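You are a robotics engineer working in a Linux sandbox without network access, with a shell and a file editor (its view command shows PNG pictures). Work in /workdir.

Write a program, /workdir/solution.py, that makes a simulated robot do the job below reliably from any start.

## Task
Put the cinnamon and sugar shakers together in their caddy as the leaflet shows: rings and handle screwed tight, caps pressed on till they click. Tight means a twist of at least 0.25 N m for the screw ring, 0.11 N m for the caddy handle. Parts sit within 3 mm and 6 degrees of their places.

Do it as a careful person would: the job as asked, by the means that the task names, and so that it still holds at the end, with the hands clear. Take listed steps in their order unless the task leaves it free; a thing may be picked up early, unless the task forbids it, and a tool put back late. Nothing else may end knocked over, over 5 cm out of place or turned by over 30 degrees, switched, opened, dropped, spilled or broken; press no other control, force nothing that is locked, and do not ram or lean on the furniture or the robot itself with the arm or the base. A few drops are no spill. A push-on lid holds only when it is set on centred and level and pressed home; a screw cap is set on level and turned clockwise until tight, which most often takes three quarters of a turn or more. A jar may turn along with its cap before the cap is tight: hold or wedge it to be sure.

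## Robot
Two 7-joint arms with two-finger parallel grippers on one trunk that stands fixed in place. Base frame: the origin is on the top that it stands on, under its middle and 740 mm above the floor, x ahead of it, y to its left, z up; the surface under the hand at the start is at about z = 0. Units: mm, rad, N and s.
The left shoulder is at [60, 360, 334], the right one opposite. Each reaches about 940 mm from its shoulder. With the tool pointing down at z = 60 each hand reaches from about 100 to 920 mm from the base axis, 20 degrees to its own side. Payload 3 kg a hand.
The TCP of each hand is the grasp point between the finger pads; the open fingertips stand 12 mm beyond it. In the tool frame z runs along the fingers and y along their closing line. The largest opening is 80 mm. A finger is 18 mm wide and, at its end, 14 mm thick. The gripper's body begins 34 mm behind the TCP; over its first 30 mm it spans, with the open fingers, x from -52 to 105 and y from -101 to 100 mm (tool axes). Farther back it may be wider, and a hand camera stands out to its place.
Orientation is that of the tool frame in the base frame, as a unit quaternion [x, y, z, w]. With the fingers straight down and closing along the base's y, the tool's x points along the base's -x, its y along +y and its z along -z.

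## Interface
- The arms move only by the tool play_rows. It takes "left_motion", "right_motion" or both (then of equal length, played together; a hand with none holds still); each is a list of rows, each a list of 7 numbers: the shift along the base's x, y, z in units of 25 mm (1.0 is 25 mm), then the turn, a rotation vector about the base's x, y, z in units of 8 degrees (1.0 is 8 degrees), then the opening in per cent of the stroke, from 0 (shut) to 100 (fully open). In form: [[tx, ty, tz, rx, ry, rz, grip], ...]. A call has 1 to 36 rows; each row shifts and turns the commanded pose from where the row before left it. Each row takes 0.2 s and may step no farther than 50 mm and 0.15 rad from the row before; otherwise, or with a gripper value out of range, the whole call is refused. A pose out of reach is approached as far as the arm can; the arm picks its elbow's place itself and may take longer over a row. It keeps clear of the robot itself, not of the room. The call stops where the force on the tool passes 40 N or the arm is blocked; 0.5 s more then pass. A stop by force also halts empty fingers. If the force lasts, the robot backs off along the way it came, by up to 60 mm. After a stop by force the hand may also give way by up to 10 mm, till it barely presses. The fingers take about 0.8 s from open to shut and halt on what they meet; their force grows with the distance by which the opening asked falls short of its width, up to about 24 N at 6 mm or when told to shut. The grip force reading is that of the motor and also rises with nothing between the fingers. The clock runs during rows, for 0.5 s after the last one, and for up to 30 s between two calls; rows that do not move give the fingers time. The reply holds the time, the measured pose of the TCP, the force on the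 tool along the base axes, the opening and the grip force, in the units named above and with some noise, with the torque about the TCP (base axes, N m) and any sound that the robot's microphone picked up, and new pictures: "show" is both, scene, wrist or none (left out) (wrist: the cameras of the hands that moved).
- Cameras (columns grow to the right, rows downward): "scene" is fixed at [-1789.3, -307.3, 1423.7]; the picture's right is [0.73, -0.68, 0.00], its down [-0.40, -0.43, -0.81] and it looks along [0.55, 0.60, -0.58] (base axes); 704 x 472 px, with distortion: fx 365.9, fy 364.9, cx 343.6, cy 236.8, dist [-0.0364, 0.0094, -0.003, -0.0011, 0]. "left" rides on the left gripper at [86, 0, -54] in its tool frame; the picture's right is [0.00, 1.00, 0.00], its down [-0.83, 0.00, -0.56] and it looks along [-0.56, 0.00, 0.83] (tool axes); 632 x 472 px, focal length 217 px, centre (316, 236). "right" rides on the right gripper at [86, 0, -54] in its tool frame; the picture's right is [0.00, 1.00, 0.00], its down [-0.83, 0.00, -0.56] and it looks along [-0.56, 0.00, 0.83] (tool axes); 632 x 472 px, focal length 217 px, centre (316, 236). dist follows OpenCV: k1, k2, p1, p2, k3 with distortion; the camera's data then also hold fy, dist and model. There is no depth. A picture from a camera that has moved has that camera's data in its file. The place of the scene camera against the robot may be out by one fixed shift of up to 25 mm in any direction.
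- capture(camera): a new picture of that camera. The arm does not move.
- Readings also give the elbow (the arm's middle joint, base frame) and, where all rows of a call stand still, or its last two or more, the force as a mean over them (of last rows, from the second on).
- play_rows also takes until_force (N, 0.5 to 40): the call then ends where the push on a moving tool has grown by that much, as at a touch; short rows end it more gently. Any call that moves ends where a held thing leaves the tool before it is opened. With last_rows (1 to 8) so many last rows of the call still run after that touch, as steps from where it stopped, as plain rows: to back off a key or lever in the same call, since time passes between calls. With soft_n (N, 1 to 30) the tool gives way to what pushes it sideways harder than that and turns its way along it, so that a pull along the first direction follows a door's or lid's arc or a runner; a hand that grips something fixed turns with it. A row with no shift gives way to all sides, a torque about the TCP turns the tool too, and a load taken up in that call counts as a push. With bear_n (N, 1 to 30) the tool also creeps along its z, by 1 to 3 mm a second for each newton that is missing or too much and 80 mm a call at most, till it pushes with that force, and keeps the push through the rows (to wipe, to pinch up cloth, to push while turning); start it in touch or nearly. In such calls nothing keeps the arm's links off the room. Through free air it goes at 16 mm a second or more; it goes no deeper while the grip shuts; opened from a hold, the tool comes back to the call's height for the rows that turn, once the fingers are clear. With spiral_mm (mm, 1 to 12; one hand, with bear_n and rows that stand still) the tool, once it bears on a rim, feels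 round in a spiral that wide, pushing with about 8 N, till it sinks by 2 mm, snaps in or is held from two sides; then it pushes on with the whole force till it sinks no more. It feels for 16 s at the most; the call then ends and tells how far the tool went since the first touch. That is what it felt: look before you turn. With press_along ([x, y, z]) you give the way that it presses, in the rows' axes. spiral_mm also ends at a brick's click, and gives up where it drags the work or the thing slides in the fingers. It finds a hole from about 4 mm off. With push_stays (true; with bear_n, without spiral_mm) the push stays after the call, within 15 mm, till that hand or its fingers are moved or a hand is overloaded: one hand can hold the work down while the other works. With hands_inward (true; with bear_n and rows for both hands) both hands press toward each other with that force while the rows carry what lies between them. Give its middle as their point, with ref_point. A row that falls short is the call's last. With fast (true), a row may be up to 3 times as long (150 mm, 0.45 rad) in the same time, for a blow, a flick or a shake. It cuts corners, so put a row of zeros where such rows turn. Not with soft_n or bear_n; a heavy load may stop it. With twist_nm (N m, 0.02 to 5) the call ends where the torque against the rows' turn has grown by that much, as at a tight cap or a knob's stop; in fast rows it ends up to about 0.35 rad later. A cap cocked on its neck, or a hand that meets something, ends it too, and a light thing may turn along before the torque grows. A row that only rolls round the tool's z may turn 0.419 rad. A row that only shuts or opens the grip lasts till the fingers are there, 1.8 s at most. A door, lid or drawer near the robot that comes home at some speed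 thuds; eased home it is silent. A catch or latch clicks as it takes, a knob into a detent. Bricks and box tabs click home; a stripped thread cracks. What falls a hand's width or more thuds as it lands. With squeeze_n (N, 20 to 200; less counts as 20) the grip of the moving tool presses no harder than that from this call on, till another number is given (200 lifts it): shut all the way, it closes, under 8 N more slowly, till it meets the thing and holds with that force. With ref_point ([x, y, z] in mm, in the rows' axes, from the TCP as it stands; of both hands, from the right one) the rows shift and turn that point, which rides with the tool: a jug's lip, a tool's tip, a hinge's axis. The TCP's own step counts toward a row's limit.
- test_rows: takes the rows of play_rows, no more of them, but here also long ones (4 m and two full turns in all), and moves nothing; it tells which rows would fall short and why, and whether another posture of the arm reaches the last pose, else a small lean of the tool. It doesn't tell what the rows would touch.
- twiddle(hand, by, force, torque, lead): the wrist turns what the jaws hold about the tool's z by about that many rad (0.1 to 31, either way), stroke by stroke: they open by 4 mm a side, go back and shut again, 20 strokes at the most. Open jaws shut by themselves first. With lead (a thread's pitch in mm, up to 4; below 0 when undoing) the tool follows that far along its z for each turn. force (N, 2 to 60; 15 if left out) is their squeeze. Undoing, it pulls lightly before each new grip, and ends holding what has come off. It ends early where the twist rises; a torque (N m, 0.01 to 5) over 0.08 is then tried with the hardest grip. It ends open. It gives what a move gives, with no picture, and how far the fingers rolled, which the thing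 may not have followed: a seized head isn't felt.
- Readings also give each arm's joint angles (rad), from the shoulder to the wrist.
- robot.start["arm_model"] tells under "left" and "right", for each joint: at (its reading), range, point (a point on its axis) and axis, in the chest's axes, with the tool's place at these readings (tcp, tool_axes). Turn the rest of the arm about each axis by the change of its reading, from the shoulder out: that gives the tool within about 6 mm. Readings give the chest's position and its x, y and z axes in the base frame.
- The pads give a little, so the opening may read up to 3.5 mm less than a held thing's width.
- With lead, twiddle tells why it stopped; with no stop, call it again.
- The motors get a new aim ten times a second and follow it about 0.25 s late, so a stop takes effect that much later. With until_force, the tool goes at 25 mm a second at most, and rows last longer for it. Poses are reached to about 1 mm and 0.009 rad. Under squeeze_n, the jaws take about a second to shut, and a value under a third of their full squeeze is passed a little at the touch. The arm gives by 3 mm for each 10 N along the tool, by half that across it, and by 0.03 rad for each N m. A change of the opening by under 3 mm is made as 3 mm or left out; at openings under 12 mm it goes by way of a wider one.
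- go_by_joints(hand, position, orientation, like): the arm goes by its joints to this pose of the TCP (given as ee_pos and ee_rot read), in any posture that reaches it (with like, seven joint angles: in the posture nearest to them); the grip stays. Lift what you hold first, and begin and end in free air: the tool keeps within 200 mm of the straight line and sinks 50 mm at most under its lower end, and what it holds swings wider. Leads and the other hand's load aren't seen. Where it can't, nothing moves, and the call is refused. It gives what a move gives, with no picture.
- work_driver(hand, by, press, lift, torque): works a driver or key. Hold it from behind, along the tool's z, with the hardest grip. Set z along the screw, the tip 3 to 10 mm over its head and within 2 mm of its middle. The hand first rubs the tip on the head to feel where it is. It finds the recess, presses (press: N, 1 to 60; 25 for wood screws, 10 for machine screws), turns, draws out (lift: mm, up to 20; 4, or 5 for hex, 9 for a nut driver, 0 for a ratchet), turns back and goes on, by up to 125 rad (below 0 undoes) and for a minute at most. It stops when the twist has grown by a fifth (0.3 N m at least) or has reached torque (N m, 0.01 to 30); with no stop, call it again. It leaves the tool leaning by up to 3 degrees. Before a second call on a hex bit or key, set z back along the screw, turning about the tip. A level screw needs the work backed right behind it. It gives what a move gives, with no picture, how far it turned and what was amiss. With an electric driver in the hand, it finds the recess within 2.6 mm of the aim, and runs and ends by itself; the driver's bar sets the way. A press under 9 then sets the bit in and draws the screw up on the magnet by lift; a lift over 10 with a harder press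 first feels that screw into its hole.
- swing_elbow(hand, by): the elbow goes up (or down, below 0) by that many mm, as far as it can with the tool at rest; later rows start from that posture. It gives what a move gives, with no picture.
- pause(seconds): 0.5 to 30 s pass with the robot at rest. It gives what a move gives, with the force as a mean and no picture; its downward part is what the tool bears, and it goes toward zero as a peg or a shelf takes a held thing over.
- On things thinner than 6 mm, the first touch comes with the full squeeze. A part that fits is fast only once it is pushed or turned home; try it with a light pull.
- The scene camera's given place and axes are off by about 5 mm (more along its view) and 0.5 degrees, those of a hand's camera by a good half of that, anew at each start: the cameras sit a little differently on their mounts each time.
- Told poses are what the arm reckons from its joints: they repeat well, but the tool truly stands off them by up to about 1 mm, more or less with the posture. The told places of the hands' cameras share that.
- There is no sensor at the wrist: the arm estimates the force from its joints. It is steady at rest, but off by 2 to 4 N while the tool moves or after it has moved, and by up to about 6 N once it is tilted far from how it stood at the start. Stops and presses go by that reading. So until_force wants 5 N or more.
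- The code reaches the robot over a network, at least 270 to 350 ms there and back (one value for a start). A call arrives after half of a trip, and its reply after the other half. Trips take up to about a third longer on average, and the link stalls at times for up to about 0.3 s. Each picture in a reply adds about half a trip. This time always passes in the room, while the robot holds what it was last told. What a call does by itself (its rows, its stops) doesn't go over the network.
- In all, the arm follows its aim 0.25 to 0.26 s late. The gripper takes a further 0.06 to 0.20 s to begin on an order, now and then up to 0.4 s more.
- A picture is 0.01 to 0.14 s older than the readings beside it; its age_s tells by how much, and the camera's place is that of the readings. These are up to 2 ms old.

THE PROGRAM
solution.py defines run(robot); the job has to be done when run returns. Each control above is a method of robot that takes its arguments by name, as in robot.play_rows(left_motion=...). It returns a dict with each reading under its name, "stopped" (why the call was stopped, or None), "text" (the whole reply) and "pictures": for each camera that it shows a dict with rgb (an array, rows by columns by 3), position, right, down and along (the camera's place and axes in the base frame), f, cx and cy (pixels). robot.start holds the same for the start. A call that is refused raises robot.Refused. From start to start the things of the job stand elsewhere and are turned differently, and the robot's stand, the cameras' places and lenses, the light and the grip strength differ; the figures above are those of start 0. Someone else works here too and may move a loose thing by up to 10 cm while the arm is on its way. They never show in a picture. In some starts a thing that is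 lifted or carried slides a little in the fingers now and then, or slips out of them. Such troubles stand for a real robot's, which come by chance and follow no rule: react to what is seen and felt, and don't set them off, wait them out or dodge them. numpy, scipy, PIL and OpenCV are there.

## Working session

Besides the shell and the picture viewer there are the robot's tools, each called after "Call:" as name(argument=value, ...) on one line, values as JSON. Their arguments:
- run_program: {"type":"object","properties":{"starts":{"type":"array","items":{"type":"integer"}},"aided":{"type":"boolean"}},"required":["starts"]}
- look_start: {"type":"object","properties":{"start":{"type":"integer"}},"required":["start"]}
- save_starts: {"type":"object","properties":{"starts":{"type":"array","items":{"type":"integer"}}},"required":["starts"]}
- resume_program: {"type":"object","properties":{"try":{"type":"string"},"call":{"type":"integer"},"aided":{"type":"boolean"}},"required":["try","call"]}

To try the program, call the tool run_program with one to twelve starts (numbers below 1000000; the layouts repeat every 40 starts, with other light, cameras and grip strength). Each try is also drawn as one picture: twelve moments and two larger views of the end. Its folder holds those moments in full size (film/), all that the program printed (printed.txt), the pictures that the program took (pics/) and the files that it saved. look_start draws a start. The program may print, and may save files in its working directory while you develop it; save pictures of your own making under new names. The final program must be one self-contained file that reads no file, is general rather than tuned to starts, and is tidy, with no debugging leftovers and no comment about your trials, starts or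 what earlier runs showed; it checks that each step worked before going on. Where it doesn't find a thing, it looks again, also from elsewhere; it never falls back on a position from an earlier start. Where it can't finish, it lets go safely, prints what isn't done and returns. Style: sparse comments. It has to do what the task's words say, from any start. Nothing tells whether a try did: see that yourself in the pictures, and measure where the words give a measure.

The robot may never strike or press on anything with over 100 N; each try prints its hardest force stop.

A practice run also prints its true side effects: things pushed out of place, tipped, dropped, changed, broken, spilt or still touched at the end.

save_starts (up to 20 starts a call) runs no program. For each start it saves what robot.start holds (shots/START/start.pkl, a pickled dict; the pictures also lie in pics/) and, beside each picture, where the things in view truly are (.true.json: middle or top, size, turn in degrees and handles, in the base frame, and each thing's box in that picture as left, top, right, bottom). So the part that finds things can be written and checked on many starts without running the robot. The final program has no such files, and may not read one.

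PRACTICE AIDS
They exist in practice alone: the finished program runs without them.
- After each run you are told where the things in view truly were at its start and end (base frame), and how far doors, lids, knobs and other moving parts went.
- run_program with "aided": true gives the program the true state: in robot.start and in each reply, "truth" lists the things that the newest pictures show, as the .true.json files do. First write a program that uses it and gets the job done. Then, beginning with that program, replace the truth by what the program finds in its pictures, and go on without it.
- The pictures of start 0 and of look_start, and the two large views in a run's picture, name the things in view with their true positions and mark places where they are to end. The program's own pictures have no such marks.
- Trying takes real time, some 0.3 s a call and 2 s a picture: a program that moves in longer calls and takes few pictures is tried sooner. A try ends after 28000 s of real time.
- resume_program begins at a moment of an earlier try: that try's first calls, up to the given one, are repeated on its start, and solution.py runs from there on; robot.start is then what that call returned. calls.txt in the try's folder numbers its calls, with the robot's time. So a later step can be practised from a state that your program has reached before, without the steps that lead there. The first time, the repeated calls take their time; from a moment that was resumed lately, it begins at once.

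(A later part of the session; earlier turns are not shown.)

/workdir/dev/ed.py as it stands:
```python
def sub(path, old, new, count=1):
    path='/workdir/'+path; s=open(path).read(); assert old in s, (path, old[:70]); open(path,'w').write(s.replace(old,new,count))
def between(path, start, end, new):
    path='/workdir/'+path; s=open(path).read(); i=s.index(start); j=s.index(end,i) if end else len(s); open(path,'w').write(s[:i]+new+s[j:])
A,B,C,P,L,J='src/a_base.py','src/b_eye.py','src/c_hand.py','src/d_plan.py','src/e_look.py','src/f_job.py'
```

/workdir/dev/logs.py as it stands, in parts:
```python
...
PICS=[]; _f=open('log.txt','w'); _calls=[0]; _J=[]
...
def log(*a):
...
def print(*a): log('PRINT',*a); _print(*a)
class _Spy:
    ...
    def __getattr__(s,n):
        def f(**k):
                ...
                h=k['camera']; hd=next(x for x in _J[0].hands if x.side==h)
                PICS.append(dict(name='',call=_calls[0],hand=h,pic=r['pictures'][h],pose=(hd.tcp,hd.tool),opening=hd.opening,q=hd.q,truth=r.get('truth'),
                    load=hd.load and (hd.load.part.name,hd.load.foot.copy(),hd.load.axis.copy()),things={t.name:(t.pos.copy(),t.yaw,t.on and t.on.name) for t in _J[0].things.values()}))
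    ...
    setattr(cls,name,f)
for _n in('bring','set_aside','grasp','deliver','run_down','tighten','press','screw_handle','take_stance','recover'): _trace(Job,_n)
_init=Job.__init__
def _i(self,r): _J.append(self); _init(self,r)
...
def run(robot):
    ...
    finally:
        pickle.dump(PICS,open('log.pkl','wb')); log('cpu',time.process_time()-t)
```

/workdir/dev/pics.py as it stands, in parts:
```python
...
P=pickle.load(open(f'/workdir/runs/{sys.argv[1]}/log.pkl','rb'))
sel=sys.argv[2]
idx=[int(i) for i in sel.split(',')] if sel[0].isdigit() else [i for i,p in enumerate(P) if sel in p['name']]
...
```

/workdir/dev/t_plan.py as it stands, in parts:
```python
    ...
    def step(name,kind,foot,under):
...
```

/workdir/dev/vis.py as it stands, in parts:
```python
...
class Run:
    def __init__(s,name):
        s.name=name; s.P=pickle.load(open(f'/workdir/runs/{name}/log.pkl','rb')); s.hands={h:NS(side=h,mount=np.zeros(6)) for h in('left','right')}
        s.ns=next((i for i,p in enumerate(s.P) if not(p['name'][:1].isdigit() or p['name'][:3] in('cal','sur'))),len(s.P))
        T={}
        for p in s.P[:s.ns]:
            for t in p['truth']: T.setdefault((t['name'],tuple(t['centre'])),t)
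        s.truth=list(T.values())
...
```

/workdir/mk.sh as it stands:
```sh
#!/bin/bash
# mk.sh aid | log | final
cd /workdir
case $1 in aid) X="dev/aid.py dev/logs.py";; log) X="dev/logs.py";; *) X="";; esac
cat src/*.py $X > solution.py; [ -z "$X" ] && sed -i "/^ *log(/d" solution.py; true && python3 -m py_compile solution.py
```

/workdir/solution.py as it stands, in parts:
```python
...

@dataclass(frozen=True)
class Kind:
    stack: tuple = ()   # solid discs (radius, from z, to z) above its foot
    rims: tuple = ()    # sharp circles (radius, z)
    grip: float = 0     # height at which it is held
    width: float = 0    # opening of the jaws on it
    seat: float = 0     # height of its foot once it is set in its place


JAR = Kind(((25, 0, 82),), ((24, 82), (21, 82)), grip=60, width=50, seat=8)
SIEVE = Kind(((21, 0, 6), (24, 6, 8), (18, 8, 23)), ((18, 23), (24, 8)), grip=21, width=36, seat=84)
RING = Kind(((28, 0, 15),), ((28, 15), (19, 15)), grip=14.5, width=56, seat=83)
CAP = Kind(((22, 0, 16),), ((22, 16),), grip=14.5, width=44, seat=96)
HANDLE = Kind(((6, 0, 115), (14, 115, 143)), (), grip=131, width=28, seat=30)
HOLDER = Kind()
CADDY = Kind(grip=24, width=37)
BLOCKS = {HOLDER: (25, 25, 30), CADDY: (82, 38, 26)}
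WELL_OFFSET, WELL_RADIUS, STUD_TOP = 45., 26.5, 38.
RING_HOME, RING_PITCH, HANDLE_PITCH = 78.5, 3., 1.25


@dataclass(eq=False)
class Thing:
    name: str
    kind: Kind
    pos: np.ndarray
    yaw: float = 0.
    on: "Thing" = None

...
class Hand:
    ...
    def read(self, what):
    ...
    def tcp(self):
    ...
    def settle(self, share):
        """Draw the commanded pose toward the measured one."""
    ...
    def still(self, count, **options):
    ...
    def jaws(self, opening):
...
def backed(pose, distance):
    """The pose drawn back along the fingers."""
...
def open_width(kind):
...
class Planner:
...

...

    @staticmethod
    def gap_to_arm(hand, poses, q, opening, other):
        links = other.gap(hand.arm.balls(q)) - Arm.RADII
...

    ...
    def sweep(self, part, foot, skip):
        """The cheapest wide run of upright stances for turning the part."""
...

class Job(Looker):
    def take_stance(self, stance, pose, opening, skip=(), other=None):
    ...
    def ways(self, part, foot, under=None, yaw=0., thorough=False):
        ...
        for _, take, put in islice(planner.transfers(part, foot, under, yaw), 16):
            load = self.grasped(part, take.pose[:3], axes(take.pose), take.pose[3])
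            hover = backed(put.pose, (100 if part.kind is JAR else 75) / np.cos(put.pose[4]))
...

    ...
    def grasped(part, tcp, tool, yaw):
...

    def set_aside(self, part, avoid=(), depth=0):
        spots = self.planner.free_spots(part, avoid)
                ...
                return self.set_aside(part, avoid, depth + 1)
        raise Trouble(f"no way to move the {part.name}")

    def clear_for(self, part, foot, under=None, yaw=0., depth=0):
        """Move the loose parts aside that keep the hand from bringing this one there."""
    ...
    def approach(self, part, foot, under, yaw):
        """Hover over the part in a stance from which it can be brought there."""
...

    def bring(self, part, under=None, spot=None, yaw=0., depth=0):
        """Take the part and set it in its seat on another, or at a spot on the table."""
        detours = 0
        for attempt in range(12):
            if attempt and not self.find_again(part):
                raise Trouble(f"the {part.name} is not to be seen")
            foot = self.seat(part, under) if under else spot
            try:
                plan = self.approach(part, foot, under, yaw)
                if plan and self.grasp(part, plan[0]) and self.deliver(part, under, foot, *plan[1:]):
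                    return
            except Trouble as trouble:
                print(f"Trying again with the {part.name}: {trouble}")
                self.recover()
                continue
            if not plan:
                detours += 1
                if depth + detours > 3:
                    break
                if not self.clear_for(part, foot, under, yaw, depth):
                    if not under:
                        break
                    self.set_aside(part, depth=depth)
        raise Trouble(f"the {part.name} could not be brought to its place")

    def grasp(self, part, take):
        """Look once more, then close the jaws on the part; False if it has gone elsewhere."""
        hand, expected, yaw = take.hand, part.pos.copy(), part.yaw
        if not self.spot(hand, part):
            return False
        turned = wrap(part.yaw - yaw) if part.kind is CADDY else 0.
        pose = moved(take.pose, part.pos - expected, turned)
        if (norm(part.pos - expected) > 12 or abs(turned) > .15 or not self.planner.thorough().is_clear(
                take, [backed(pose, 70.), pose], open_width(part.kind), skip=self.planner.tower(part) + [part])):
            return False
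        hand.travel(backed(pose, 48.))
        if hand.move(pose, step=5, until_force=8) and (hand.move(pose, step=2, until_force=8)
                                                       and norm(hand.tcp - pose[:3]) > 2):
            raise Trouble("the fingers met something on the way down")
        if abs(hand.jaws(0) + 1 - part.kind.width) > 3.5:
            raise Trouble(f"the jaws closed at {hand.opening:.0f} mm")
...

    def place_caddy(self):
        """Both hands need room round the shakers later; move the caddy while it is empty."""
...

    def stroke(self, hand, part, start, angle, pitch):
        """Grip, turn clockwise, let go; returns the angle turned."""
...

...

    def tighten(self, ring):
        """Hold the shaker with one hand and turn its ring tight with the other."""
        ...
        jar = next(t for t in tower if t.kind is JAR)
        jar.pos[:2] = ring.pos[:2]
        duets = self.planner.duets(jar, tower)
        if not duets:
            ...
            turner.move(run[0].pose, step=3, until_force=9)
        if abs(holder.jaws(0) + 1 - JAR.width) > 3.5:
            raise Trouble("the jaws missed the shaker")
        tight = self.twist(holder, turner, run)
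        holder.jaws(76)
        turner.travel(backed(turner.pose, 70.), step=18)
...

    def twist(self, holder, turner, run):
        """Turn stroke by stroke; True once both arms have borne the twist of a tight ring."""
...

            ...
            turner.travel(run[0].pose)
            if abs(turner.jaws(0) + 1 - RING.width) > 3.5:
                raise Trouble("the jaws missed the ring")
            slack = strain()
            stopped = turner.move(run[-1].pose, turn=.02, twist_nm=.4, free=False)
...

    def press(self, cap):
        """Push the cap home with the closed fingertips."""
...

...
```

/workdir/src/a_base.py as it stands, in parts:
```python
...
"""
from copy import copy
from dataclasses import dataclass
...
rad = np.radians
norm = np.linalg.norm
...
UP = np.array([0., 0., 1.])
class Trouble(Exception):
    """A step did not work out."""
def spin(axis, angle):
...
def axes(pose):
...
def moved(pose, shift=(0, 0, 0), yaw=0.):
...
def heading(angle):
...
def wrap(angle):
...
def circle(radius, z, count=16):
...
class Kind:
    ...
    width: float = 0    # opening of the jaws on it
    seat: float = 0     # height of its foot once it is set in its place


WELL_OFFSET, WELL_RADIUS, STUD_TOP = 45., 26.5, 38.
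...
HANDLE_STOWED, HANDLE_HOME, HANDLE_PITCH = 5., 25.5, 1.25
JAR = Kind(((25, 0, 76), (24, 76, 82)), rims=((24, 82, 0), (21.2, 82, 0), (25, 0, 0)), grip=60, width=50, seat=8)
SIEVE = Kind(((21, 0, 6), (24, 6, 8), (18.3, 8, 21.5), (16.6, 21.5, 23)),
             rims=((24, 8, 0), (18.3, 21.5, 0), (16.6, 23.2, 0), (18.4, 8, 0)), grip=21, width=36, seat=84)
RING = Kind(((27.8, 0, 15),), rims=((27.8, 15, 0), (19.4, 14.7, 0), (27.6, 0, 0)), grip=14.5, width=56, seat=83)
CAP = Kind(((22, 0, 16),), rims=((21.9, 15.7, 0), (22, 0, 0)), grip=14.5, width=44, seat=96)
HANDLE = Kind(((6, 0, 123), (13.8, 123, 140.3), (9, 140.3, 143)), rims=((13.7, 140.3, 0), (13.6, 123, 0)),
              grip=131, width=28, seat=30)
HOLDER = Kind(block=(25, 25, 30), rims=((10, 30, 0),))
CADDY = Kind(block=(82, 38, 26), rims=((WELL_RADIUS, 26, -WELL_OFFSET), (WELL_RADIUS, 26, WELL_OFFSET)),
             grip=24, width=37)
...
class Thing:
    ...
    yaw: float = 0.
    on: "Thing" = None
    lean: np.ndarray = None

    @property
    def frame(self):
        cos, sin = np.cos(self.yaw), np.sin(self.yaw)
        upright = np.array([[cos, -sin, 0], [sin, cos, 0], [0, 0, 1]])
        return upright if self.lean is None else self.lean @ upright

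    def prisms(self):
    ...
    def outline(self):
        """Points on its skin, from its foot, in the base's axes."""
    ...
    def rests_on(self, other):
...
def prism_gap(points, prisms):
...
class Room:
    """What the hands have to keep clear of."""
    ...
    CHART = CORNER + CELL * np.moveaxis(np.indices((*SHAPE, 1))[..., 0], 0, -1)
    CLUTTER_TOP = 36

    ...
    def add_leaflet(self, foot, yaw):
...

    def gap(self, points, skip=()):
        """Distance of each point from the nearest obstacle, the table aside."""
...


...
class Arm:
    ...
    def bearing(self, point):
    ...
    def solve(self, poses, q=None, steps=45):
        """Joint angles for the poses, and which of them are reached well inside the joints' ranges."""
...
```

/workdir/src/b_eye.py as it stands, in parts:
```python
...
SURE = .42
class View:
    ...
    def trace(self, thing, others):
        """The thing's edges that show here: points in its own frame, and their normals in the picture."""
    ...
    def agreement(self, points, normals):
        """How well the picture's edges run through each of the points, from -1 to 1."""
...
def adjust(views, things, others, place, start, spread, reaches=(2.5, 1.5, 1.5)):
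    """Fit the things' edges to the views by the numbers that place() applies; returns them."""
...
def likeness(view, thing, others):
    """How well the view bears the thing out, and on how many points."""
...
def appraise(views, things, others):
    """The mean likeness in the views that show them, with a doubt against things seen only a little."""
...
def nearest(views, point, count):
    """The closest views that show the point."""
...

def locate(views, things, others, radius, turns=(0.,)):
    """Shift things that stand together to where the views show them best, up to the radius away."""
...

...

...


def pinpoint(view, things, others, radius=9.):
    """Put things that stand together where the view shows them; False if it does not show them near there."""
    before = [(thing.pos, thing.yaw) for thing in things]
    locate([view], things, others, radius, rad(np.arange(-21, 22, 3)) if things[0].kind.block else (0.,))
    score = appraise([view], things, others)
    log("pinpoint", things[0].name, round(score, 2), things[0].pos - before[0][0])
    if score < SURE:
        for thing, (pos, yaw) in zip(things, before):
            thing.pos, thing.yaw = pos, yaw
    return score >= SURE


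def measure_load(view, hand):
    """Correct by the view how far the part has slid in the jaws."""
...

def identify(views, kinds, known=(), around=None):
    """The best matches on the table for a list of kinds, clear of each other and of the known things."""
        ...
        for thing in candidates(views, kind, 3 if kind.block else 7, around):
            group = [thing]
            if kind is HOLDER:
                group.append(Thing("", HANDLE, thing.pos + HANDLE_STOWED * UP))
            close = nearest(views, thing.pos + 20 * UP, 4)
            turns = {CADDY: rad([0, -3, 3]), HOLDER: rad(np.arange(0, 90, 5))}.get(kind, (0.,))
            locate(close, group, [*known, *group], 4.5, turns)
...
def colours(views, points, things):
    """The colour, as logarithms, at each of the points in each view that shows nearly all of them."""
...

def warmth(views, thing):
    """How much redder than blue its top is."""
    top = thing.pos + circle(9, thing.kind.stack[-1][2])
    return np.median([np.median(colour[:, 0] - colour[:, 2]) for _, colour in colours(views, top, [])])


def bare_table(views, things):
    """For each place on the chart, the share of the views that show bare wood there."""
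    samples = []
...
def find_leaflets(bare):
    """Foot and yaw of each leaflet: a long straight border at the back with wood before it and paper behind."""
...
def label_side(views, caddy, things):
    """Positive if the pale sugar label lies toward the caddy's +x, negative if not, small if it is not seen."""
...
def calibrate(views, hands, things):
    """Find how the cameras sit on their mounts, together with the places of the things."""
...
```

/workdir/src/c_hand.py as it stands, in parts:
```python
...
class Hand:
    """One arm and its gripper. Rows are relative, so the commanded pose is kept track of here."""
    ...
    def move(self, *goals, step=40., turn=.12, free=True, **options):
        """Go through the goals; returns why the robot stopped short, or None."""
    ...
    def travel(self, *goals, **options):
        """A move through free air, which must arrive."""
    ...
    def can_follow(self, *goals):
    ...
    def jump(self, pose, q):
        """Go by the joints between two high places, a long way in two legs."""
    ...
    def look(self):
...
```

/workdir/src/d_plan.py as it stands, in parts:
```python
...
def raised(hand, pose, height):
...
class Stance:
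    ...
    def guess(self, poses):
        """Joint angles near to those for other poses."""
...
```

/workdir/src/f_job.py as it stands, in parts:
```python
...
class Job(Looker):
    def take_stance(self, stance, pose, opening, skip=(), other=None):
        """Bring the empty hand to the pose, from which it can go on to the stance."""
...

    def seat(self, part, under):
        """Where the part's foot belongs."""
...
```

```bash
cd /workdir/dev && cat > e17.py <<'E'
from ed import *
sub(A,'''    on: "Thing" = None
    lean: np.ndarray = None
''','''    on: "Thing" = None
''')
sub(A,'''        upright = np.array([[cos, -sin, 0], [sin, cos, 0], [0, 0, 1]])
        return upright if self.lean is None else self.lean @ upright
''','''        return np.array([[cos, -sin, 0], [sin, cos, 0], [0, 0, 1]])

    @property
    def base(self):
        return self if self.on is None else self.on.base
''')
sub(A,'''    seat: float = 0     # height of its foot once it is set in its place
''','''    seat: float = 0     # height of its foot once it is set in its place
    entry: float = 0    # how far above that it can catch
''')
sub(A,'grip=60, width=50, seat=8)','\n           grip=60, width=50, seat=8, entry=18)')
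sub(A,'(25, 0, 0)), \n','(25, 0, 0)),\n')
sub(A,'(18.4, 8, 0)), grip=21, width=36, seat=84)','(18.4, 8, 0)),\n             grip=21, width=36, seat=84, entry=6)')
sub(A,'(27.6, 0, 0)), grip=14.5, width=56, seat=83)','(27.6, 0, 0)),\n            grip=14.5, width=56, seat=83, entry=24)')
sub(A,'width=44, seat=96)','width=44, seat=96, entry=11)')
sub(A,'width=28, seat=30)','width=28, seat=30, entry=8)')
sub(A,'CLUTTER_TOP = 36','CLUTTER_TOP = 42')
sub(A,'''    def gap(self, points, skip=()):''','''    def mark_clutter(self, bare):
        """Whatever is neither bare table nor known is kept clear of as well."""
        unknown = (bare < .25) & (prism_gap(self.CHART, self.fixed + self.leaflets) > 45)
        unknown = cv2.morphologyEx(np.uint8(unknown), cv2.MORPH_OPEN, np.ones((4, 4), np.uint8))
        self.clutter = self.CELL * cv2.distanceTransform(1 - unknown, cv2.DIST_L2, 5)

    def gap(self, points, skip=()):''')
between(B,'def locate(','def pinpoint(','''def mover(things):
    """A function that shifts things that stand together, and turns them about the first, from where they are now."""
    origins = [(thing.pos, thing.yaw) for thing in things]

    def place(values):
        pivot, turn = origins[0][0], spin(UP, values[2])
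        for thing, (pos, yaw) in zip(things, origins):
            thing.pos, thing.yaw = pivot + turn @ (pos - pivot) + [*values[:2], 0], yaw + values[2]

    return place


def locate(views, things, others, radius, turns=(0.,)):
    """Shift things that stand together to where the views show them best, up to the radius away."""
    place = mover(things)
    ticks = np.arange(-radius, radius + .1, max(1.5, radius / 40))
    shifts = np.stack(np.meshgrid(ticks, ticks, 0), -1).reshape(-1, 3)
    scores = np.zeros((len(turns), len(shifts)))
    for score, turn in zip(scores, turns):
        place([0, 0, turn])
        for view in views:
            for thing in things:
                points, normals = view.trace(thing, others)
                score += view.agreement(thing.pos + points @ thing.frame.T + shifts[:, None], normals).sum(1)
    turn, shift = np.unravel_index(scores.argmax(), scores.shape)
    adjust(views, things, others, place, [*shifts[shift, :2], turns[turn]], np.array([2, 2, .04]))


''')
between(B,'def pinpoint(','def measure_load(','''def pinpoint(view, things, others, radius=9.):
    """Put things that stand together where the view shows them; False if it does not show them near there."""
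    place = mover(things)
    before = things[0].pos
    locate([view], things, others, radius, rad(np.arange(-24, 25, 3)) if things[0].kind.block else (0.,))
    score = appraise([view], things, others)
    log("pinpoint", things[0].name, round(score, 2), things[0].pos - before)
    if score < SURE:
        place([0, 0, 0])
    return score >= SURE


''')
sub(B,'''def pinpoint(view, things, others, radius=9.):
    """Put things that stand together where the view shows them; False if it does not show them near there."""
    place = mover(things)
    before = things[0].pos
''','''def pinpoint(view, things, others, radius=9.):
    """Put things that stand together where the view shows them; False if it does not show them near there."""
    place = mover(things)
    log("pinpoint?", things[0].name, things[0].pos)
''')
sub(B,'round(score, 2), things[0].pos - before)','round(score, 2), things[0].pos)')
between(L,'PARTS = ','','''PARTS = {JAR: ("cinnamon shaker", "sugar shaker"), SIEVE: ("gold sieve", "silver sieve"),
         RING: ("first ring", "second ring"), CAP: ("brown cap", "white cap")}
NAMES = {CADDY: ("caddy",), HOLDER: ("holder",), **PARTS}
SCANS = (((110, 340, 570), (-350, -120)), ((230, 460, 720), (-560, -240, 0)))
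CAMERA = np.array([86., 0., -54.])


class Looker:
    """Keeps the picture of the room up to date."""

    def __init__(self, robot):
        self.robot, self.readings = robot, dict(robot.start)
        self.hands = [Hand(robot, side, self.readings) for side in ("left", "right")]
        self.room = Room()
        self.things = self.room.things
        self.planner = Planner(self.room, self.hands)
        self.lost = []

    def withdraw(self, hand, other=None):
        """Raise the empty hand to where it may go by its joints."""
        if hand.pose[2] < (395 if hand.pose[4] > .9 else 325):
            top = self.planner.ascent(Stance(hand, hand.pose, hand.q), hand.pose, other=other)
            hand.move(raised(hand, hand.pose, 400)[0] if top is None else top)

    def park(self, hand):
        rest = self.planner.parked[hand]
        if norm(hand.pose[:3] - rest.pose[:3]) > 20:
            self.withdraw(hand)
            if not hand.jump(rest.pose, rest.q):
                hand.travel(moved(hand.pose, 60 * UP), rest.pose)

    def take_stance(self, stance, pose, opening, skip=(), other=None):
        """Bring the empty hand to the pose, from which it can go on to the stance."""
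        hand = stance.hand
        top = self.planner.ascent(stance, pose, skip, other)
        if top is None:
            top = self.planner.thorough().ascent(stance, pose, skip, other)
        if top is None:
            return False
        if other is None:
            self.park(self.planner.other(hand))
        self.withdraw(hand)
        q, _ = hand.arm.solve(top[None], stance.guess(top[None]))
        hand.grip = opening
        if not (hand.jump(top, q[0]) and hand.can_follow(pose, stance.pose)):
            return False
        hand.travel(pose)
        return True

    def scan(self, lines):
        """Views of the table from high above, along lines at these y for the left and the right hand."""
        views = []
        for hand, ys in zip(self.hands, lines):
            poses = []
            for count, y in enumerate(ys):
                for x, z, tilt in ((390, 380, 24), (230, 350, 34))[::-1 if count % 2 else 1]:
                    pose = np.array([x, y, z, 0, rad(tilt)])
                    poses.append(moved(pose, -axes(pose) @ CAMERA))
            self.park(self.planner.other(hand))
            self.withdraw(hand)
            top = moved(poses[0], 50 * UP)
            if hand.jump(top, hand.arm.solve(top[None])[0][0]):
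                for pose in poses:
                    hand.move(pose, step=48)
                    views.append(hand.look())
        return views

    def pirouette(self, hand, middle):
        """Views all round from one place, which show how the camera sits on its mount."""
        side = np.sign(hand.arm.base[1])
        for x, z in ((320, 200), (280, 200), (360, 200), (280, 290)):
            point = np.array([x, side * min(side * middle + 60, 60), z])
            poses = np.array([[*point, hand.arm.bearing(point) + side * turn, 0] for turn in (1.5, 0, -1.5, -3)])
            stance = Stance(hand, poses[0], hand.arm.solve(poses[:1])[0][0])
            if self.planner.is_clear(stance, poses, 80., 10) and self.take_stance(stance, poses[0], 80.):
                return [hand.look() for pose in poses if not hand.move(pose, turn=.145)]
        return []

    def overlook(self, point, yaws=None):
        """A view from above the point, if a hand can get there."""
        for height in (205, 280):
            stances = [stance for hand in self.hands for stance in self.planner.stances(
                hand, np.r_[point[:2], height], [0], 80., step=rad(30), yaws=yaws)]
            for stance in sorted(stances, key=lambda s: s.cost + abs(s.q[6]))[:3]:
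                if self.take_stance(stance, stance.pose, 80.):
                    return [stance.hand.look()]
        return []

    def survey(self):
        """Find and name all the things, and chart what else stands on the table."""
        for hand in self.hands:
            hand.travel(np.r_[hand.pose[:2], max(380, hand.pose[2]), hand.pose[3:]])
        kinds = [kind for kind, names in NAMES.items() for _ in names]
        views = self.scan(SCANS[0])
        found = identify(views, kinds)
        if not found:
            raise Trouble("the parts are not to be seen")
        for foot, yaw in find_leaflets(bare_table(views, with_handle(found))):
            self.room.add_leaflet(foot, yaw)
        for hand in self.hands[::-1]:
            views += self.pirouette(hand, np.mean([thing.pos[1] for thing in found]))
        calibrate(views, self.hands, with_handle(found))
        found = identify(views, kinds)
        calibrate(views, self.hands, with_handle(found))
        tints = {thing: warmth(views, thing) for thing in found}
        for lines in SCANS[::-1]:
            missing = list((Counter(kinds) - Counter(thing.kind for thing in tints)).elements())
            if missing:
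                more = self.scan(lines)
                tints.update({thing: warmth(more, thing) for thing in identify(more, missing, tints)})
                views += more
        for kind, names in NAMES.items():
            alike = sorted((thing for thing in tints if thing.kind is kind), key=tints.get, reverse=True)
            if len(alike) < len(names):
                raise Trouble(f"the {' or the '.join(names)} is not to be seen")
            for thing, name in zip(alike, names):
                thing.name = name
        self.things.update({thing.name: thing for thing in with_handle(tints)})
        self.room.mark_clutter(bare_table(views, self.things.values()))
        self.read_labels(views)

    def read_labels(self, views):
        """Turn the caddy's x toward the sugar's well."""
        caddy = self.things["caddy"]
        evidence = label_side(views, caddy, self.things.values())
        for yaw in caddy.yaw + rad([90, -90, 55, -55, 125, -125]):
            if abs(evidence) < .7:
                evidence += label_side(self.overlook(caddy.pos - 120 * heading(yaw), yaw + rad([0, -25, 25])),
                                       caddy, self.things.values())
        log("labels", evidence)
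        if abs(evidence) < .2:
            raise Trouble("the caddy's labels are not to be seen")
        caddy.yaw += np.pi * (evidence < 0)

    def group(self, thing):
        """The thing and all that rests on it."""
        return [thing] + [other for other in self.things.values() if other.rests_on(thing)]

    def pin(self, view, thing):
        """Put the thing's place right by the view; False if it is not there."""
        if not pinpoint(view, self.group(thing), self.things.values(), 15. if thing.kind.block else 9.):
            return False
        for part in self.planner.tower(thing):
            part.pos = np.r_[thing.pos[:2], part.pos[2]]
        return True

    def follow(self, views, thing, nearby=True):
        """Search the views for a thing that has gone elsewhere on the table."""
        group = self.group(thing)
        if thing.kind is CADDY and len(group) > 1:
            return any(pinpoint(view, group, self.things.values(), 110.) for view in nearest(views, thing.pos, 2))
        known = [other for other in self.things.values() if other not in group]
        for match in identify(views, [thing.kind], known, thing.pos if nearby else None):
            if self.room.gap(match.pos + UP, group) > 8:
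                mover(group)([*(match.pos - thing.pos)[:2], wrap(2 * (match.yaw - thing.yaw)) / 2])
                return True
        return False

    def review(self, view, but):
        """Follow the other things that the view shows to have been moved."""
        for thing in self.things.values():
            if thing.on is None and thing not in but and norm(thing.pos - view.position) < 400:
                score, count = likeness(view, thing, self.things.values())
                if count > 55 and score < .3:
                    log("doubt", thing.name, round(score, 2), count)
                    self.follow([view], thing)

    def spot(self, hand, thing):
        """Look at the thing and put its place right; False if it is not there."""
        view = hand.look()
        there = self.pin(view, thing)
        if not there and not self.follow([view], thing.base):
            self.lost.append(thing.base)
        self.review(view, [thing.base])
        return there

    def inspect(self, hand, under):
        """Look at the part in hand and at its seat; False if the seat is not there."""
        view = hand.look()
        measure_load(view, hand)
        return self.pin(view, under) or (self.follow([view], under.base) and self.pin(view, under))

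    def find_lost(self):
        """Look for what has gone missing: from above where it was, from round about, then everywhere."""
        while self.lost:
            thing, views = self.lost.pop(), []
            for shift in (0, *circle(110, 0, 4)):
                views += self.overlook(thing.pos + shift)
                if views and self.follow(views, thing):
                    break
            else:
                if not any(self.follow(self.scan(lines), thing, nearby=False) for lines in SCANS):
                    raise Trouble(f"the {thing.name} is not to be seen standing on the table")
''')
sub(B,'def identify(','''def with_handle(things):
    """The things, and the handle that stands in the holder among them."""
    return [*things] + [Thing("handle", HANDLE, thing.pos + HANDLE_STOWED * UP, on=thing)
                        for thing in things if thing.kind is HOLDER]


def identify(''')
sub(B,'''            group = [thing]
            if kind is HOLDER:
                group.append(Thing("", HANDLE, thing.pos + HANDLE_STOWED * UP))
            close = nearest(views, thing.pos + 20 * UP, 4)
''','''            group, close = with_handle([thing]), nearest(views, thing.pos + 20 * UP, 4)
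''')
between(B,'def warmth(','def bare_table(','''def warmth(views, thing):
    """How much redder than blue its top is."""
    top = thing.pos + circle(9, thing.outline()[:, 2].max())
    shades = [np.median(colour[:, 0] - colour[:, 2]) for _, colour in colours(nearest(views, thing.pos, 6), top, [])]
    return np.median(shades or [.5])


''')
sub(A,'from copy import copy','from collections import Counter\nfrom copy import copy')
between(J,'    def take_stance(','    def seat(','')
E
python3 e17.py; sed -n '/^JAR/,/^CADDY/p' ../src/a_base.py
```

```text
JAR = Kind(((25, 0, 76), (24, 76, 82)), rims=((24, 82, 0), (21.2, 82, 0), (25, 0, 0)),
           grip=60, width=50, seat=8, entry=18)
SIEVE = Kind(((21, 0, 6), (24, 6, 8), (18.3, 8, 21.5), (16.6, 21.5, 23)),
             rims=((24, 8, 0), (18.3, 21.5, 0), (16.6, 23.2, 0), (18.4, 8, 0)),
             grip=21, width=36, seat=84, entry=6)
RING = Kind(((27.8, 0, 15),), rims=((27.8, 15, 0), (19.4, 14.7, 0), (27.6, 0, 0)),
            grip=14.5, width=56, seat=83, entry=24)
CAP = Kind(((22, 0, 16),), rims=((21.9, 15.7, 0), (22, 0, 0)), grip=14.5, width=44, seat=96, entry=11)
HANDLE = Kind(((6, 0, 123), (13.8, 123, 140.3), (9, 140.3, 143)), rims=((13.7, 140.3, 0), (13.6, 123, 0)),
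              grip=131, width=28, seat=30, entry=8)
HOLDER = Kind(block=(25, 25, 30), rims=((10, 30, 0),))
CADDY = Kind(block=(82, 38, 26), rims=((WELL_RADIUS, 26, -WELL_OFFSET), (WELL_RADIUS, 26, WELL_OFFSET)),
```

```bash
cd /workdir/dev && cat > e18.py <<'E'
from ed import *
between(J,'@dataclass\nclass Load','class Job(','''@dataclass
class Load:
    """A part in the jaws: its foot and its upright axis in the tool's frame, and where it came from."""
    part: Thing
    foot: np.ndarray
    axis: np.ndarray
    yaw: float
    origin: Thing

    @classmethod
    def of(cls, part, tcp, tool, yaw):
        return cls(part, (part.pos - tcp) @ tool * [1, 0, 1], UP @ tool * [1, 0, 1], yaw, copy(part))

    @property
    def tilt(self):
        """The tool's tilt at which the part stands upright."""
        return np.arctan2(self.axis[0], -self.axis[2])

    def pose(self, foot, yaw):
        """The tool's pose that stands the part at the foot."""
        pose = np.r_[foot, yaw, self.tilt]
        return moved(pose, -axes(pose) @ self.foot)

    def points(self):
        return self.part.outline() @ axes(self.pose(UP, self.yaw)) + self.foot


''')
sub(J,'load = self.grasped(part, take.pose[:3]','load = Load.of(part, take.pose[:3]')
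between(J,'    @staticmethod\n    def grasped','    def set_aside','')
sub(J,'''        raise Trouble(f"no way to move the {part.name}")
''','''        if not self.drag_out(part):
            raise Trouble(f"no way to move the {part.name}")

    def drag_out(self, part):
        """Slide a part out of a corner where no hand can take it properly."""
        for stance, end, opening in self.planner.thorough().drags(part):
            hand, expected = stance.hand, part.pos
            if self.take_stance(stance, backed(stance.pose, 70.), opening):
                if self.spot(hand, part) and norm(part.pos - expected) < 6:
                    self.reach_in(hand, moved(stance.pose, part.pos - expected))
                    hand.jaws(0)
                    hand.move(moved(end, part.pos - expected), step=5)
                    part.pos = (expected + hand.pose[:3] - stance.pose[:3]) * [1, 1, 0]
                    self.let_go(hand, opening)
                    self.spot(hand, part)
                return True
        return False
''')
between(J,'    def bring(','    def place_caddy(','''    def bring(self, part, under=None, spot=None, yaw=0., depth=0):
        """Take the part and set it in its seat on another, or at a spot on the table."""
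        detours = 0
        for _ in range(14):
            self.find_lost()
            foot = self.seat(part, under) if under else spot
            try:
                plan = self.approach(part, foot, under, yaw)
                if plan and self.grasp(part, plan[0]) and self.deliver(part, under, foot, *plan[1:]):
                    return
            except Trouble as trouble:
                print(f"Trying again with the {part.name}: {trouble}")
                self.recover()
                continue
            if not plan:
                detours += 1
                if depth + detours > 3:
                    break
                if not self.clear_for(part, foot, under, yaw, depth):
                    if under and part.kind is not HANDLE:
                        self.set_aside(part, depth=depth)
                    elif under or not self.drag_out(part):
                        break
        raise Trouble(f"the {part.name} could not be brought to its place")

    @staticmethod
    def reach_in(hand, pose):
        """Go the last stretch along the fingers, gently."""
        hand.travel(backed(pose, 45.))
        if (hand.move(pose, step=5, until_force=8) and hand.move(pose, step=2, until_force=8)
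                and norm(hand.tcp - pose[:3]) > 2):
            raise Trouble("the fingers met something on their way")

    @staticmethod
    def close_on(hand, part):
        if abs(hand.jaws(0) + 1 - part.kind.width) > 3.5:
            raise Trouble(f"the jaws missed the {part.name}")

    @staticmethod
    def let_go(hand, opening):
        hand.jaws(opening)
        hand.move(backed(hand.pose, 70.), step=18)

    def grasp(self, part, take):
        """Look once more, then close the jaws on the part; False if it has gone elsewhere."""
        hand, expected, yaw = take.hand, part.pos, part.yaw
        if not self.spot(hand, part):
            return False
        turned = wrap(part.yaw - yaw) if part.kind is CADDY else 0.
        pose = moved(take.pose, part.pos - expected, turned)
        if (norm(part.pos - expected) > 12 or abs(turned) > .15 or not self.planner.thorough().is_clear(
                take, [backed(pose, 70.), pose], open_width(part.kind), skip=self.planner.tower(part) + [part])):
            return False
        self.reach_in(hand, pose)
        self.close_on(hand, part)
        hand.load = Load.of(part, hand.tcp, hand.tool, hand.pose[3])
        part.on = None
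        return True

    def check_load(self, hand):
        """Keep track of the part in hand, and make sure that it is still there."""
        load, part = hand.load, hand.load.part
        part.pos = hand.tcp + hand.tool @ load.foot
        part.yaw, load.yaw = part.yaw + hand.pose[3] - load.yaw, hand.pose[3]
        if abs(hand.opening + 1 - part.kind.width) > 4:
            part.pos[2], hand.load = 0, None
            self.lost.append(part)
            raise Trouble("it slipped out of the fingers")

    def carry(self, hand, *goals, step=24):
        stopped = hand.move(*goals, step=step, turn=.1)
        self.check_load(hand)
        if stopped or norm(hand.tcp - goals[-1][:3]) > 15:
            raise Trouble(stopped or "the way is out of reach")

    def deliver(self, part, under, foot, put, way):
        hand = put.hand
        self.carry(hand, moved(hand.pose, 40 * UP), step=10)
        self.carry(hand, *way)
        for _ in range(3):
            if under:
                if not self.inspect(hand, under) or norm(self.seat(part, under) - foot) > 15:
                    raise Trouble(f"the {under.name} is not where it was")
                foot = self.seat(part, under)
            if self.lower(hand, foot, put.pose[3], under):
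                break
            self.carry(hand, moved(hand.pose, 45 * UP), way[-1], step=12)
        else:
            raise Trouble("it does not go into its seat")
        self.release(hand, foot, under)
        return self.spot(hand, part) and (under is None or norm(part.pos - self.seat(part, under)) < 4)

    def lower(self, hand, foot, yaw, under):
        """Lower the load until it touches; True if its foot is then at that height."""
        pose = hand.load.pose(foot, yaw)
        entry = hand.load.part.kind.entry if under else 6
        self.carry(hand, np.r_[pose[:2], max(hand.pose[2], pose[2] + entry + 9), pose[3:]],
                   moved(pose, (entry + 9) * UP), step=14)
        caught = pose[2] + min(entry / 2, 4.5)
        for _ in range(2):
            if hand.tcp[2] > caught:
                hand.move(moved(pose, -6 * UP), step=1.6, until_force=6, free=False)
                log("touch", hand.tcp[2] - pose[2])
        if under and hand.tcp[2] > caught:
            hand.still(3, bear_n=8, spiral_mm=4, press_along=[0, 0, -1])
            hand.settle(1)
            log("felt", hand.tcp - pose[:3])
        self.check_load(hand)
        return pose[2] - 4 < hand.tcp[2] < caught or not under

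    def release(self, hand, foot, under):
        part, hand.load = hand.load.part, None
        part.pos[2], part.on = foot[2], under
        self.let_go(hand, open_width(part.kind))

    def put_back(self, hand):
        """Return the part in hand to where it was taken from."""
        load, origin = hand.load, hand.load.origin
        yaw = load.yaw + origin.yaw - load.part.yaw
        start, goal = moved(hand.pose, 40 * UP), moved(load.pose(origin.pos, yaw), 50 * UP)
        way = self.planner.thorough().carry(Stance(hand, hand.pose, hand.q), start, goal, goal, load.part, load.points())
        self.carry(hand, start, *(way or [raised(hand, start, 300)[0], raised(hand, goal, 300)[0], goal]))
        self.lower(hand, origin.pos, yaw, origin.on)
        self.release(hand, origin.pos, origin.on)

    def recover(self):
        """Set down whatever is held and draw the hands back, the one that lies flat last."""
        for hand in sorted(self.hands, key=lambda hand: hand.pose[4]):
            try:
                if hand.load:
                    return self.put_back(hand)
            except Trouble:
                if hand.load:
                    hand.move(hand.load.pose(hand.load.part.pos * [1, 1, 0], hand.pose[3]), step=4, until_force=6)
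                    self.lost.append(hand.load.part)
                    return self.release(hand, 0 * UP, None)
            if hand.pose[2] < 200:
                hand.jaws(max(hand.grip, hand.opening + 16))
                hand.move(moved(hand.pose, 70 * UP) if hand.pose[4] > 1.1 else backed(hand.pose, 70.), step=18)

    def persist(self, step, *things):
        for tries_left in (2, 1, 0):
            try:
                self.find_lost()
                return step(*things)
            except Trouble as trouble:
                if not tries_left:
                    raise
                print(f"Trying again: {trouble}")
                self.recover()

''')
between(J,'    def stroke(','    def tighten(','''    def hover(self, stances, part, opening):
        """Take the first of the stances that can be reached, short of the part, and look at it."""
        for stance in stances[:4]:
            if self.take_stance(stance, backed(stance.pose, 70.), opening):
                expected = part.pos
                if not self.spot(stance.hand, part) or norm(part.pos - expected) > 12:
                    raise Trouble(f"the {part.name} is not where it was")
                return stance.hand, moved(stance.pose, part.pos - expected)
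        raise Trouble(f"no hand can get at the {part.name}")

    def run_down(self, ring):
        """Spin the ring down its thread with one hand, till the shaker turns along."""
        run = self.planner.sweep(ring, np.r_[ring.pos[:2], RING.seat - 2], self.planner.tower(ring)) or []
        hand, start = self.hover(run[:1], ring, 68.)
        window, turned = run[0].pose[3] - run[-1].pose[3], 0.
        self.reach_in(hand, start)
        while turned < rad(640):
            top = moved(start, -min(4.5, RING_PITCH * turned / (2 * np.pi)) * UP)
            hand.travel(top, turn=.145)
            self.close_on(hand, ring)
            hand.move(moved(top, -1.5 * UP), moved(top, -(1.5 + RING_PITCH * window / (2 * np.pi)) * UP, -window),
                      twist_nm=.5, free=False)
            turned += max(top[3] - hand.pose[3], rad(30))
            log("stroke", np.degrees(top[3] - hand.pose[3]).round(), hand.read("ft_torque"))
            hand.jaws(68)
        self.let_go(hand, 68)
        ring.pos[2] = RING_HOME
        if not self.spot(hand, ring):
            raise Trouble("the ring does not sit on its shaker")

''')
sub(J,'''        jar.pos[:2] = ring.pos[:2]
''','')
sub(J,'''        if abs(holder.jaws(0) + 1 - JAR.width) > 3.5:
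            raise Trouble("the jaws missed the shaker")
        tight = self.twist(holder, turner, run)
''','''        self.close_on(holder, jar)
        tight = self.twist(ring, holder, turner, run)
''')
sub(J,'def twist(self, holder, turner, run)','def twist(self, ring, holder, turner, run)')
sub(J,'''            if abs(turner.jaws(0) + 1 - RING.width) > 3.5:
                raise Trouble("the jaws missed the ring")
''','''            self.close_on(turner, ring)
''')
between(J,'    def press(','','''    def upright_stances(self, point, opening, skip):
        stances = [stance for hand in self.hands for stance in self.planner.stances(hand, point, [0], opening, skip)]
        return sorted(stances, key=lambda s: s.cost + abs(s.q[6] + .8) + 3 * (s.hand.pose[2] > 300))

    def press(self, cap):
        """Push the cap home with the closed fingertips."""
        hand, pose = self.hover(self.upright_stances(cap.pos + 28 * UP, 0., self.planner.tower(cap)), cap, 60.)
        hand.jaws(0)
        hand.travel(moved(pose, 9 * UP), step=18)
        hand.move(moved(pose, -5 * UP), step=1.6, until_force=6, free=False)
        for depth in (6, 3, 3, 2):
            stopped = hand.move(moved(hand.pose, -depth * UP), step=1.5, free=False)
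            log("press", hand.tcp, hand.read("wrist_force"), [h.heard_click for h in self.hands])
            if stopped or any(h.heard_click for h in self.hands):
                break
        hand.travel(moved(pose, 70 * UP), step=18)
        hand.jaws(60)
        if not (self.spot(hand, cap) and any(h.heard_click for h in self.hands)):
            raise Trouble(f"the {cap.name} has not clicked")

    def screw_handle(self, handle):
        """Run the handle down, then turn it tight while pressing the caddy onto the table."""
        hand, pose = self.hover(self.upright_stances(handle.pos + HANDLE.grip * UP, 48., [handle]), handle, 48.)
        self.reach_in(hand, pose)
        for _ in range(3):
            reply = self.robot.twiddle(hand=hand.side, by=30, force=15, torque=.14, lead=HANDLE_PITCH)
            self.readings.update(reply)
            hand.settle(1)
            log("twiddle", hand.tcp, hand.q, hand.opening, [l for l in reply["text"].splitlines() if not l.startswith(("left_", "right_", "chest", "head", "time"))])
            if "twist" in reply["text"]:
                break
        handle.pos[2] = HANDLE_HOME
        for _ in range(8):
            hand.travel(np.r_[handle.pos + HANDLE.grip * UP, pose[3:]])
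            self.close_on(hand, handle)
            hand.move(moved(hand.pose, -5 * UP), free=False)
            slack = hand.read("ft_torque")[2]
            for _ in range(8):
                if hand.read("ft_torque")[2] - slack < .36:
                    hand.move(moved(hand.pose, yaw=-rad(2.5)), free=False)
                    log("more", hand.read("ft_torque")[2] - slack, hand.read("wrist_force"))
            borne = hand.read("ft_torque")[2]
            hand.jaws(48)
            log("released", borne - hand.read("ft_torque")[2])
            if borne - hand.read("ft_torque")[2] > .2:
                self.let_go(hand, 48)
                if self.spot(hand, handle):
                    return
                break
        raise Trouble("the handle does not come tight")

    def assemble(self):
        self.survey()
        self.persist(self.place_caddy)
        things, caddy = self.things, self.things["caddy"]
        tops = [caddy, caddy]
        for kind, names in PARTS.items():
            for side, name in enumerate(names):
                part = things[name]
                for hand in self.hands:
                    hand.heard_click = False
                self.bring(part, tops[side])
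                tops[side] = part
                if kind is RING:
                    self.persist(self.run_down, part)
                elif kind is CAP:
                    self.persist(self.press, part)
            if kind is RING:
                for ring in tops:
                    self.persist(self.tighten, ring)
        self.bring(things["handle"], caddy)
        self.persist(self.screw_handle, things["handle"])


def run(robot):
    job = Job(robot)
    try:
        job.assemble()
        print("The shakers stand assembled in their caddy.")
    except Trouble as trouble:
        print(f"Not finished: {trouble}")
        job.recover()
    for hand in job.hands:
        job.park(hand)
''')
sub(L,"hand.travel(moved(hand.pose, 60 * UP), rest.pose)","hand.move(moved(hand.pose, 60 * UP), rest.pose)")
s=open('/workdir/dev/logs.py').read()
s=s.replace("PICS.append(dict(name='',","fr=[f.name for f in traceback.extract_stack()]; nm=next(('survey' if n in('scan','pirouette') and 'survey' in fr else n for n in fr[::-1] if n in('scan','pirouette','overlook','spot','inspect')),'')\n                PICS.append(dict(name=nm,")
s=s.replace("for _n in('bring',","for _n in('drag_out','put_back','overlook','follow','bring',")
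s=s.replace("_init=Job.__init__",'''_K={'shaker caddy':CADDY,'handle holder':HOLDER,'caddy handle':HANDLE}
_seen=set()
def _compare(job,truth,force=None):
    for t in truth or []:
        k=_K.get(t['name']) or {'shaker':JAR,'sieve':SIEVE,'ring':RING,'cap':CAP}.get(t['name'].split()[-1])
        if not k: continue
        f=np.array([*t['centre'][:2],t['foot_top_z'][0]],float)
        c=[x for x in job.things.values() if x.kind is k and (k in(RING,CADDY,HOLDER,HANDLE) or x.name==t['name'])]
        if not c: continue
        x=min(c,key=lambda x:norm(x.pos-f)); e=x.pos-f; dy=np.degrees(wrap(x.yaw-rad(t['yaw']))) if k is CADDY else 0
        bad=norm(e[:2])>3.5 or abs(e[2])>2.5 or t['tilt']>3 or abs(dy)>3
        key=(x.name,tuple(f),tuple(x.pos.round()))
        if x is force or (bad and key not in _seen): _seen.add(key); log('OFF' if bad else 'true',x.name,f,'err',e.round(1),'tilt',t['tilt'],'dyaw',round(dy))
def _after(name):
    g=getattr(Looker,name)
    def f(self,*a):
        r=g(self,*a)
        if name=='survey':
            for p in PICS: _compare(self,p['truth'])
            log('mounts',[h.mount*[1,1,1,57,57,57] for h in self.hands],'leaflets',np.array(self.room.leaflets)[:,:3].round(2).tolist())
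        else:
            PICS[-1]['name']+=' '+(a[0].load.part.name if name=='inspect' else a[1].name); _compare(self,PICS[-1]['truth'],a[0].load.part if name=='inspect' else a[1])
        return r
    setattr(Looker,name,f)
for _n in('survey','spot','inspect'): _after(_n)
_init=Job.__init__''')
s=s.replace("        pickle.dump(PICS,open('log.pkl','wb'));","        for p in PICS: p['pic']=dict(p['pic'],rgb=None,jpg=cv2.imencode('.jpg',p['pic']['rgb'],[1,97,cv2.IMWRITE_JPEG_SAMPLING_FACTOR,cv2.IMWRITE_JPEG_SAMPLING_FACTOR_444])[1])\n        pickle.dump(PICS,open('log.pkl','wb'));")
open('/workdir/dev/logs.py','w').write(s)
sub('dev/vis.py',"        s.ns=next(","        for p in s.P:\n            if p['pic'].get('jpg') is not None: p['pic']['rgb']=cv2.imdecode(p['pic']['jpg'],1)\n        s.ns=next(")
sub('dev/vis.py',"for t in p['truth']:","for t in p['truth'] or []:")
sub('dev/pics.py',"sel=sys.argv[2]","for p in P:\n    if p['pic'].get('jpg') is not None: p['pic']['rgb']=cv2.imdecode(p['pic']['jpg'],1)\nsel=sys.argv[2]")
E
python3 e18.py; cd ..; ./mk.sh log; python3 -m pyflakes solution.py 2>&1 | head; df -h /workdir | tail -1; du -sh runs
```

```text
python3.13: No module named pyflakes
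/dev/vda        252G  2.3G   79G   3% /
711M	runs
```

Call:
run_program(starts=[3,0], aided=true)

```text
start 3: the program ran to its end; ended at 2302 s after 847 calls; force stops 1, the hardest at 40 N; side effects: none; picture: runs/029_start3/film.png
truly, at the start (base frame, mm): shaker caddy middle [323.0, -133.0, 19.0], turned -96.0 degrees; cinnamon shaker middle [241.0, -382.0, 41.0], turned 21.0 degrees; gold sieve middle [314.0, 44.0, 12.0], turned -63.0 degrees; sugar shaker middle [506.0, 127.0, 41.0], turned -11.0 degrees; silver sieve middle [334.0, -378.0, 12.0], turned -164.0 degrees; screw ring middle [216.0, -227.0, 7.0], turned -114.0 degrees; brown cap middle [230.0, -112.0, 8.0], turned 114.0 degrees; screw ring middle [141.0, 18.0, 7.0], turned -88.0 degrees; white cap middle [131.0, 237.0, 8.0], turned -106.0 degrees; caddy handle middle [323.0, 127.0, 77.0], turned 96.0 degrees; leaflet middle [592.0, -202.0, 133.0], turned -83.0 degrees; handle holder middle [323.0, 127.0, 15.0], turned -84.0 degrees; candied cherry middle [373.0, -596.0, 14.0], turned 20.0 degrees; candied cherry middle [317.0, -599.0, 14.0], turned -1.0 degrees
truly, at the end (base frame, mm): 
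Trying again with the first ring: it slipped out of the fingers
Trying again with the white cap: it slipped out of the fingers
Trying again with the white cap: it does not go into its seat
Trying again with the white cap: it does not go into its seat
Trying again with the white cap: it does not go into its seat
Trying again with the white cap: it does not go into its seat
Trying again with the white cap: it does not go into its seat
Trying again with the white cap: it does not go into its seat
Trying again with the white cap: it does not go into its seat
Trying again with the white cap: it does not go into its seat
Trying again with the white cap: it does not go into its seat
Trying again with the white cap: it does not go into its seat
Trying again with the white cap: it does not go into its seat
Trying again with the white cap: it does not go into its seat
Trying again with the white cap: it does not go into its seat
Not finished: the white cap could not be brought to its place

start 0: the program ran to its end; ended at 1204 s after 633 calls; force stops 1, the hardest at 40 N; side effects: none; picture: runs/029_start0/film.png
truly, at the start (base frame, mm): shaker caddy middle [160.0, -85.0, 19.0], turned 173.0 degrees; cinnamon shaker middle [208.0, 18.0, 41.0], turned 31.0 degrees; gold sieve middle [390.0, 230.0, 12.0], turned -134.0 degrees; sugar shaker middle [239.0, 212.0, 41.0], turned 22.0 degrees; silver sieve middle [239.0, -251.0, 12.0], turned 9.0 degrees; screw ring middle [385.0, -143.0, 7.0], turned 73.0 degrees; brown cap middle [303.0, -9.0, 8.0], turned -49.0 degrees; screw ring middle [304.0, 104.0, 7.0], turned 163.0 degrees; white cap middle [297.0, -95.0, 8.0], turned 135.0 degrees; caddy handle middle [269.0, 357.0, 77.0], turned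 76.0 degrees; leaflet middle [574.0, -21.0, 133.0], turned -95.0 degrees; candied cherry middle [373.0, -495.0, 14.0], turned 20.0 degrees; candied orange middle [374.0, -563.0, 12.0], turned -15.0 degrees; fruit dish middle [317.0, -530.0, 6.0], turned -90.0 degrees; candied pumpkin strip middle [319.0, -562.0, 11.0], turned 9.0 degrees; candied orange middle [261.0, -497.0, 12.0], turned 18.0 degrees
truly, at the end (base frame, mm): shaker caddy middle [398.0, 99.0, 19.0], turned -99.0 degrees; cinnamon shaker middle [405.0, 142.0, 49.0], turned -167.0 degrees; sugar shaker middle [392.0, 56.0, 49.0], turned 92.0 degrees; screw ring middle [405.0, 142.0, 86.0], turned 83.0 degrees; brown cap middle [405.0, 142.0, 103.0], turned -42.0 degrees; screw ring middle [392.0, 56.0, 86.0], turned 174.0 degrees; white cap middle [392.0, 57.0, 103.0], turned 153.0 degrees; caddy handle middle [341.0, 146.0, 25.0], turned 54.0 degrees; fruit dish middle [317.0, -1030.0, 6.0], turned -90.0 degrees; candied orange middle [319.0, -1064.0, 12.0], turned 21.0 degrees
Trying again with the cinnamon shaker: stopped in row 7 (right hand): the force on the tool passed its limit at 40 N (the readings are from after the stop); the commanded pose is now the measured one
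Trying again with the sugar shaker: it slipped out of the fingers
Trying again with the silver sieve: the jaws missed the silver sieve
Trying again with the silver sieve: the jaws missed the silver sieve
Trying again with the silver sieve: the jaws missed the silver sieve
Trying again with the second ring: it slipped out of the fingers
Trying again with the brown cap: it slipped out of the fingers
Not finished: the handle could not be brought to its place
```

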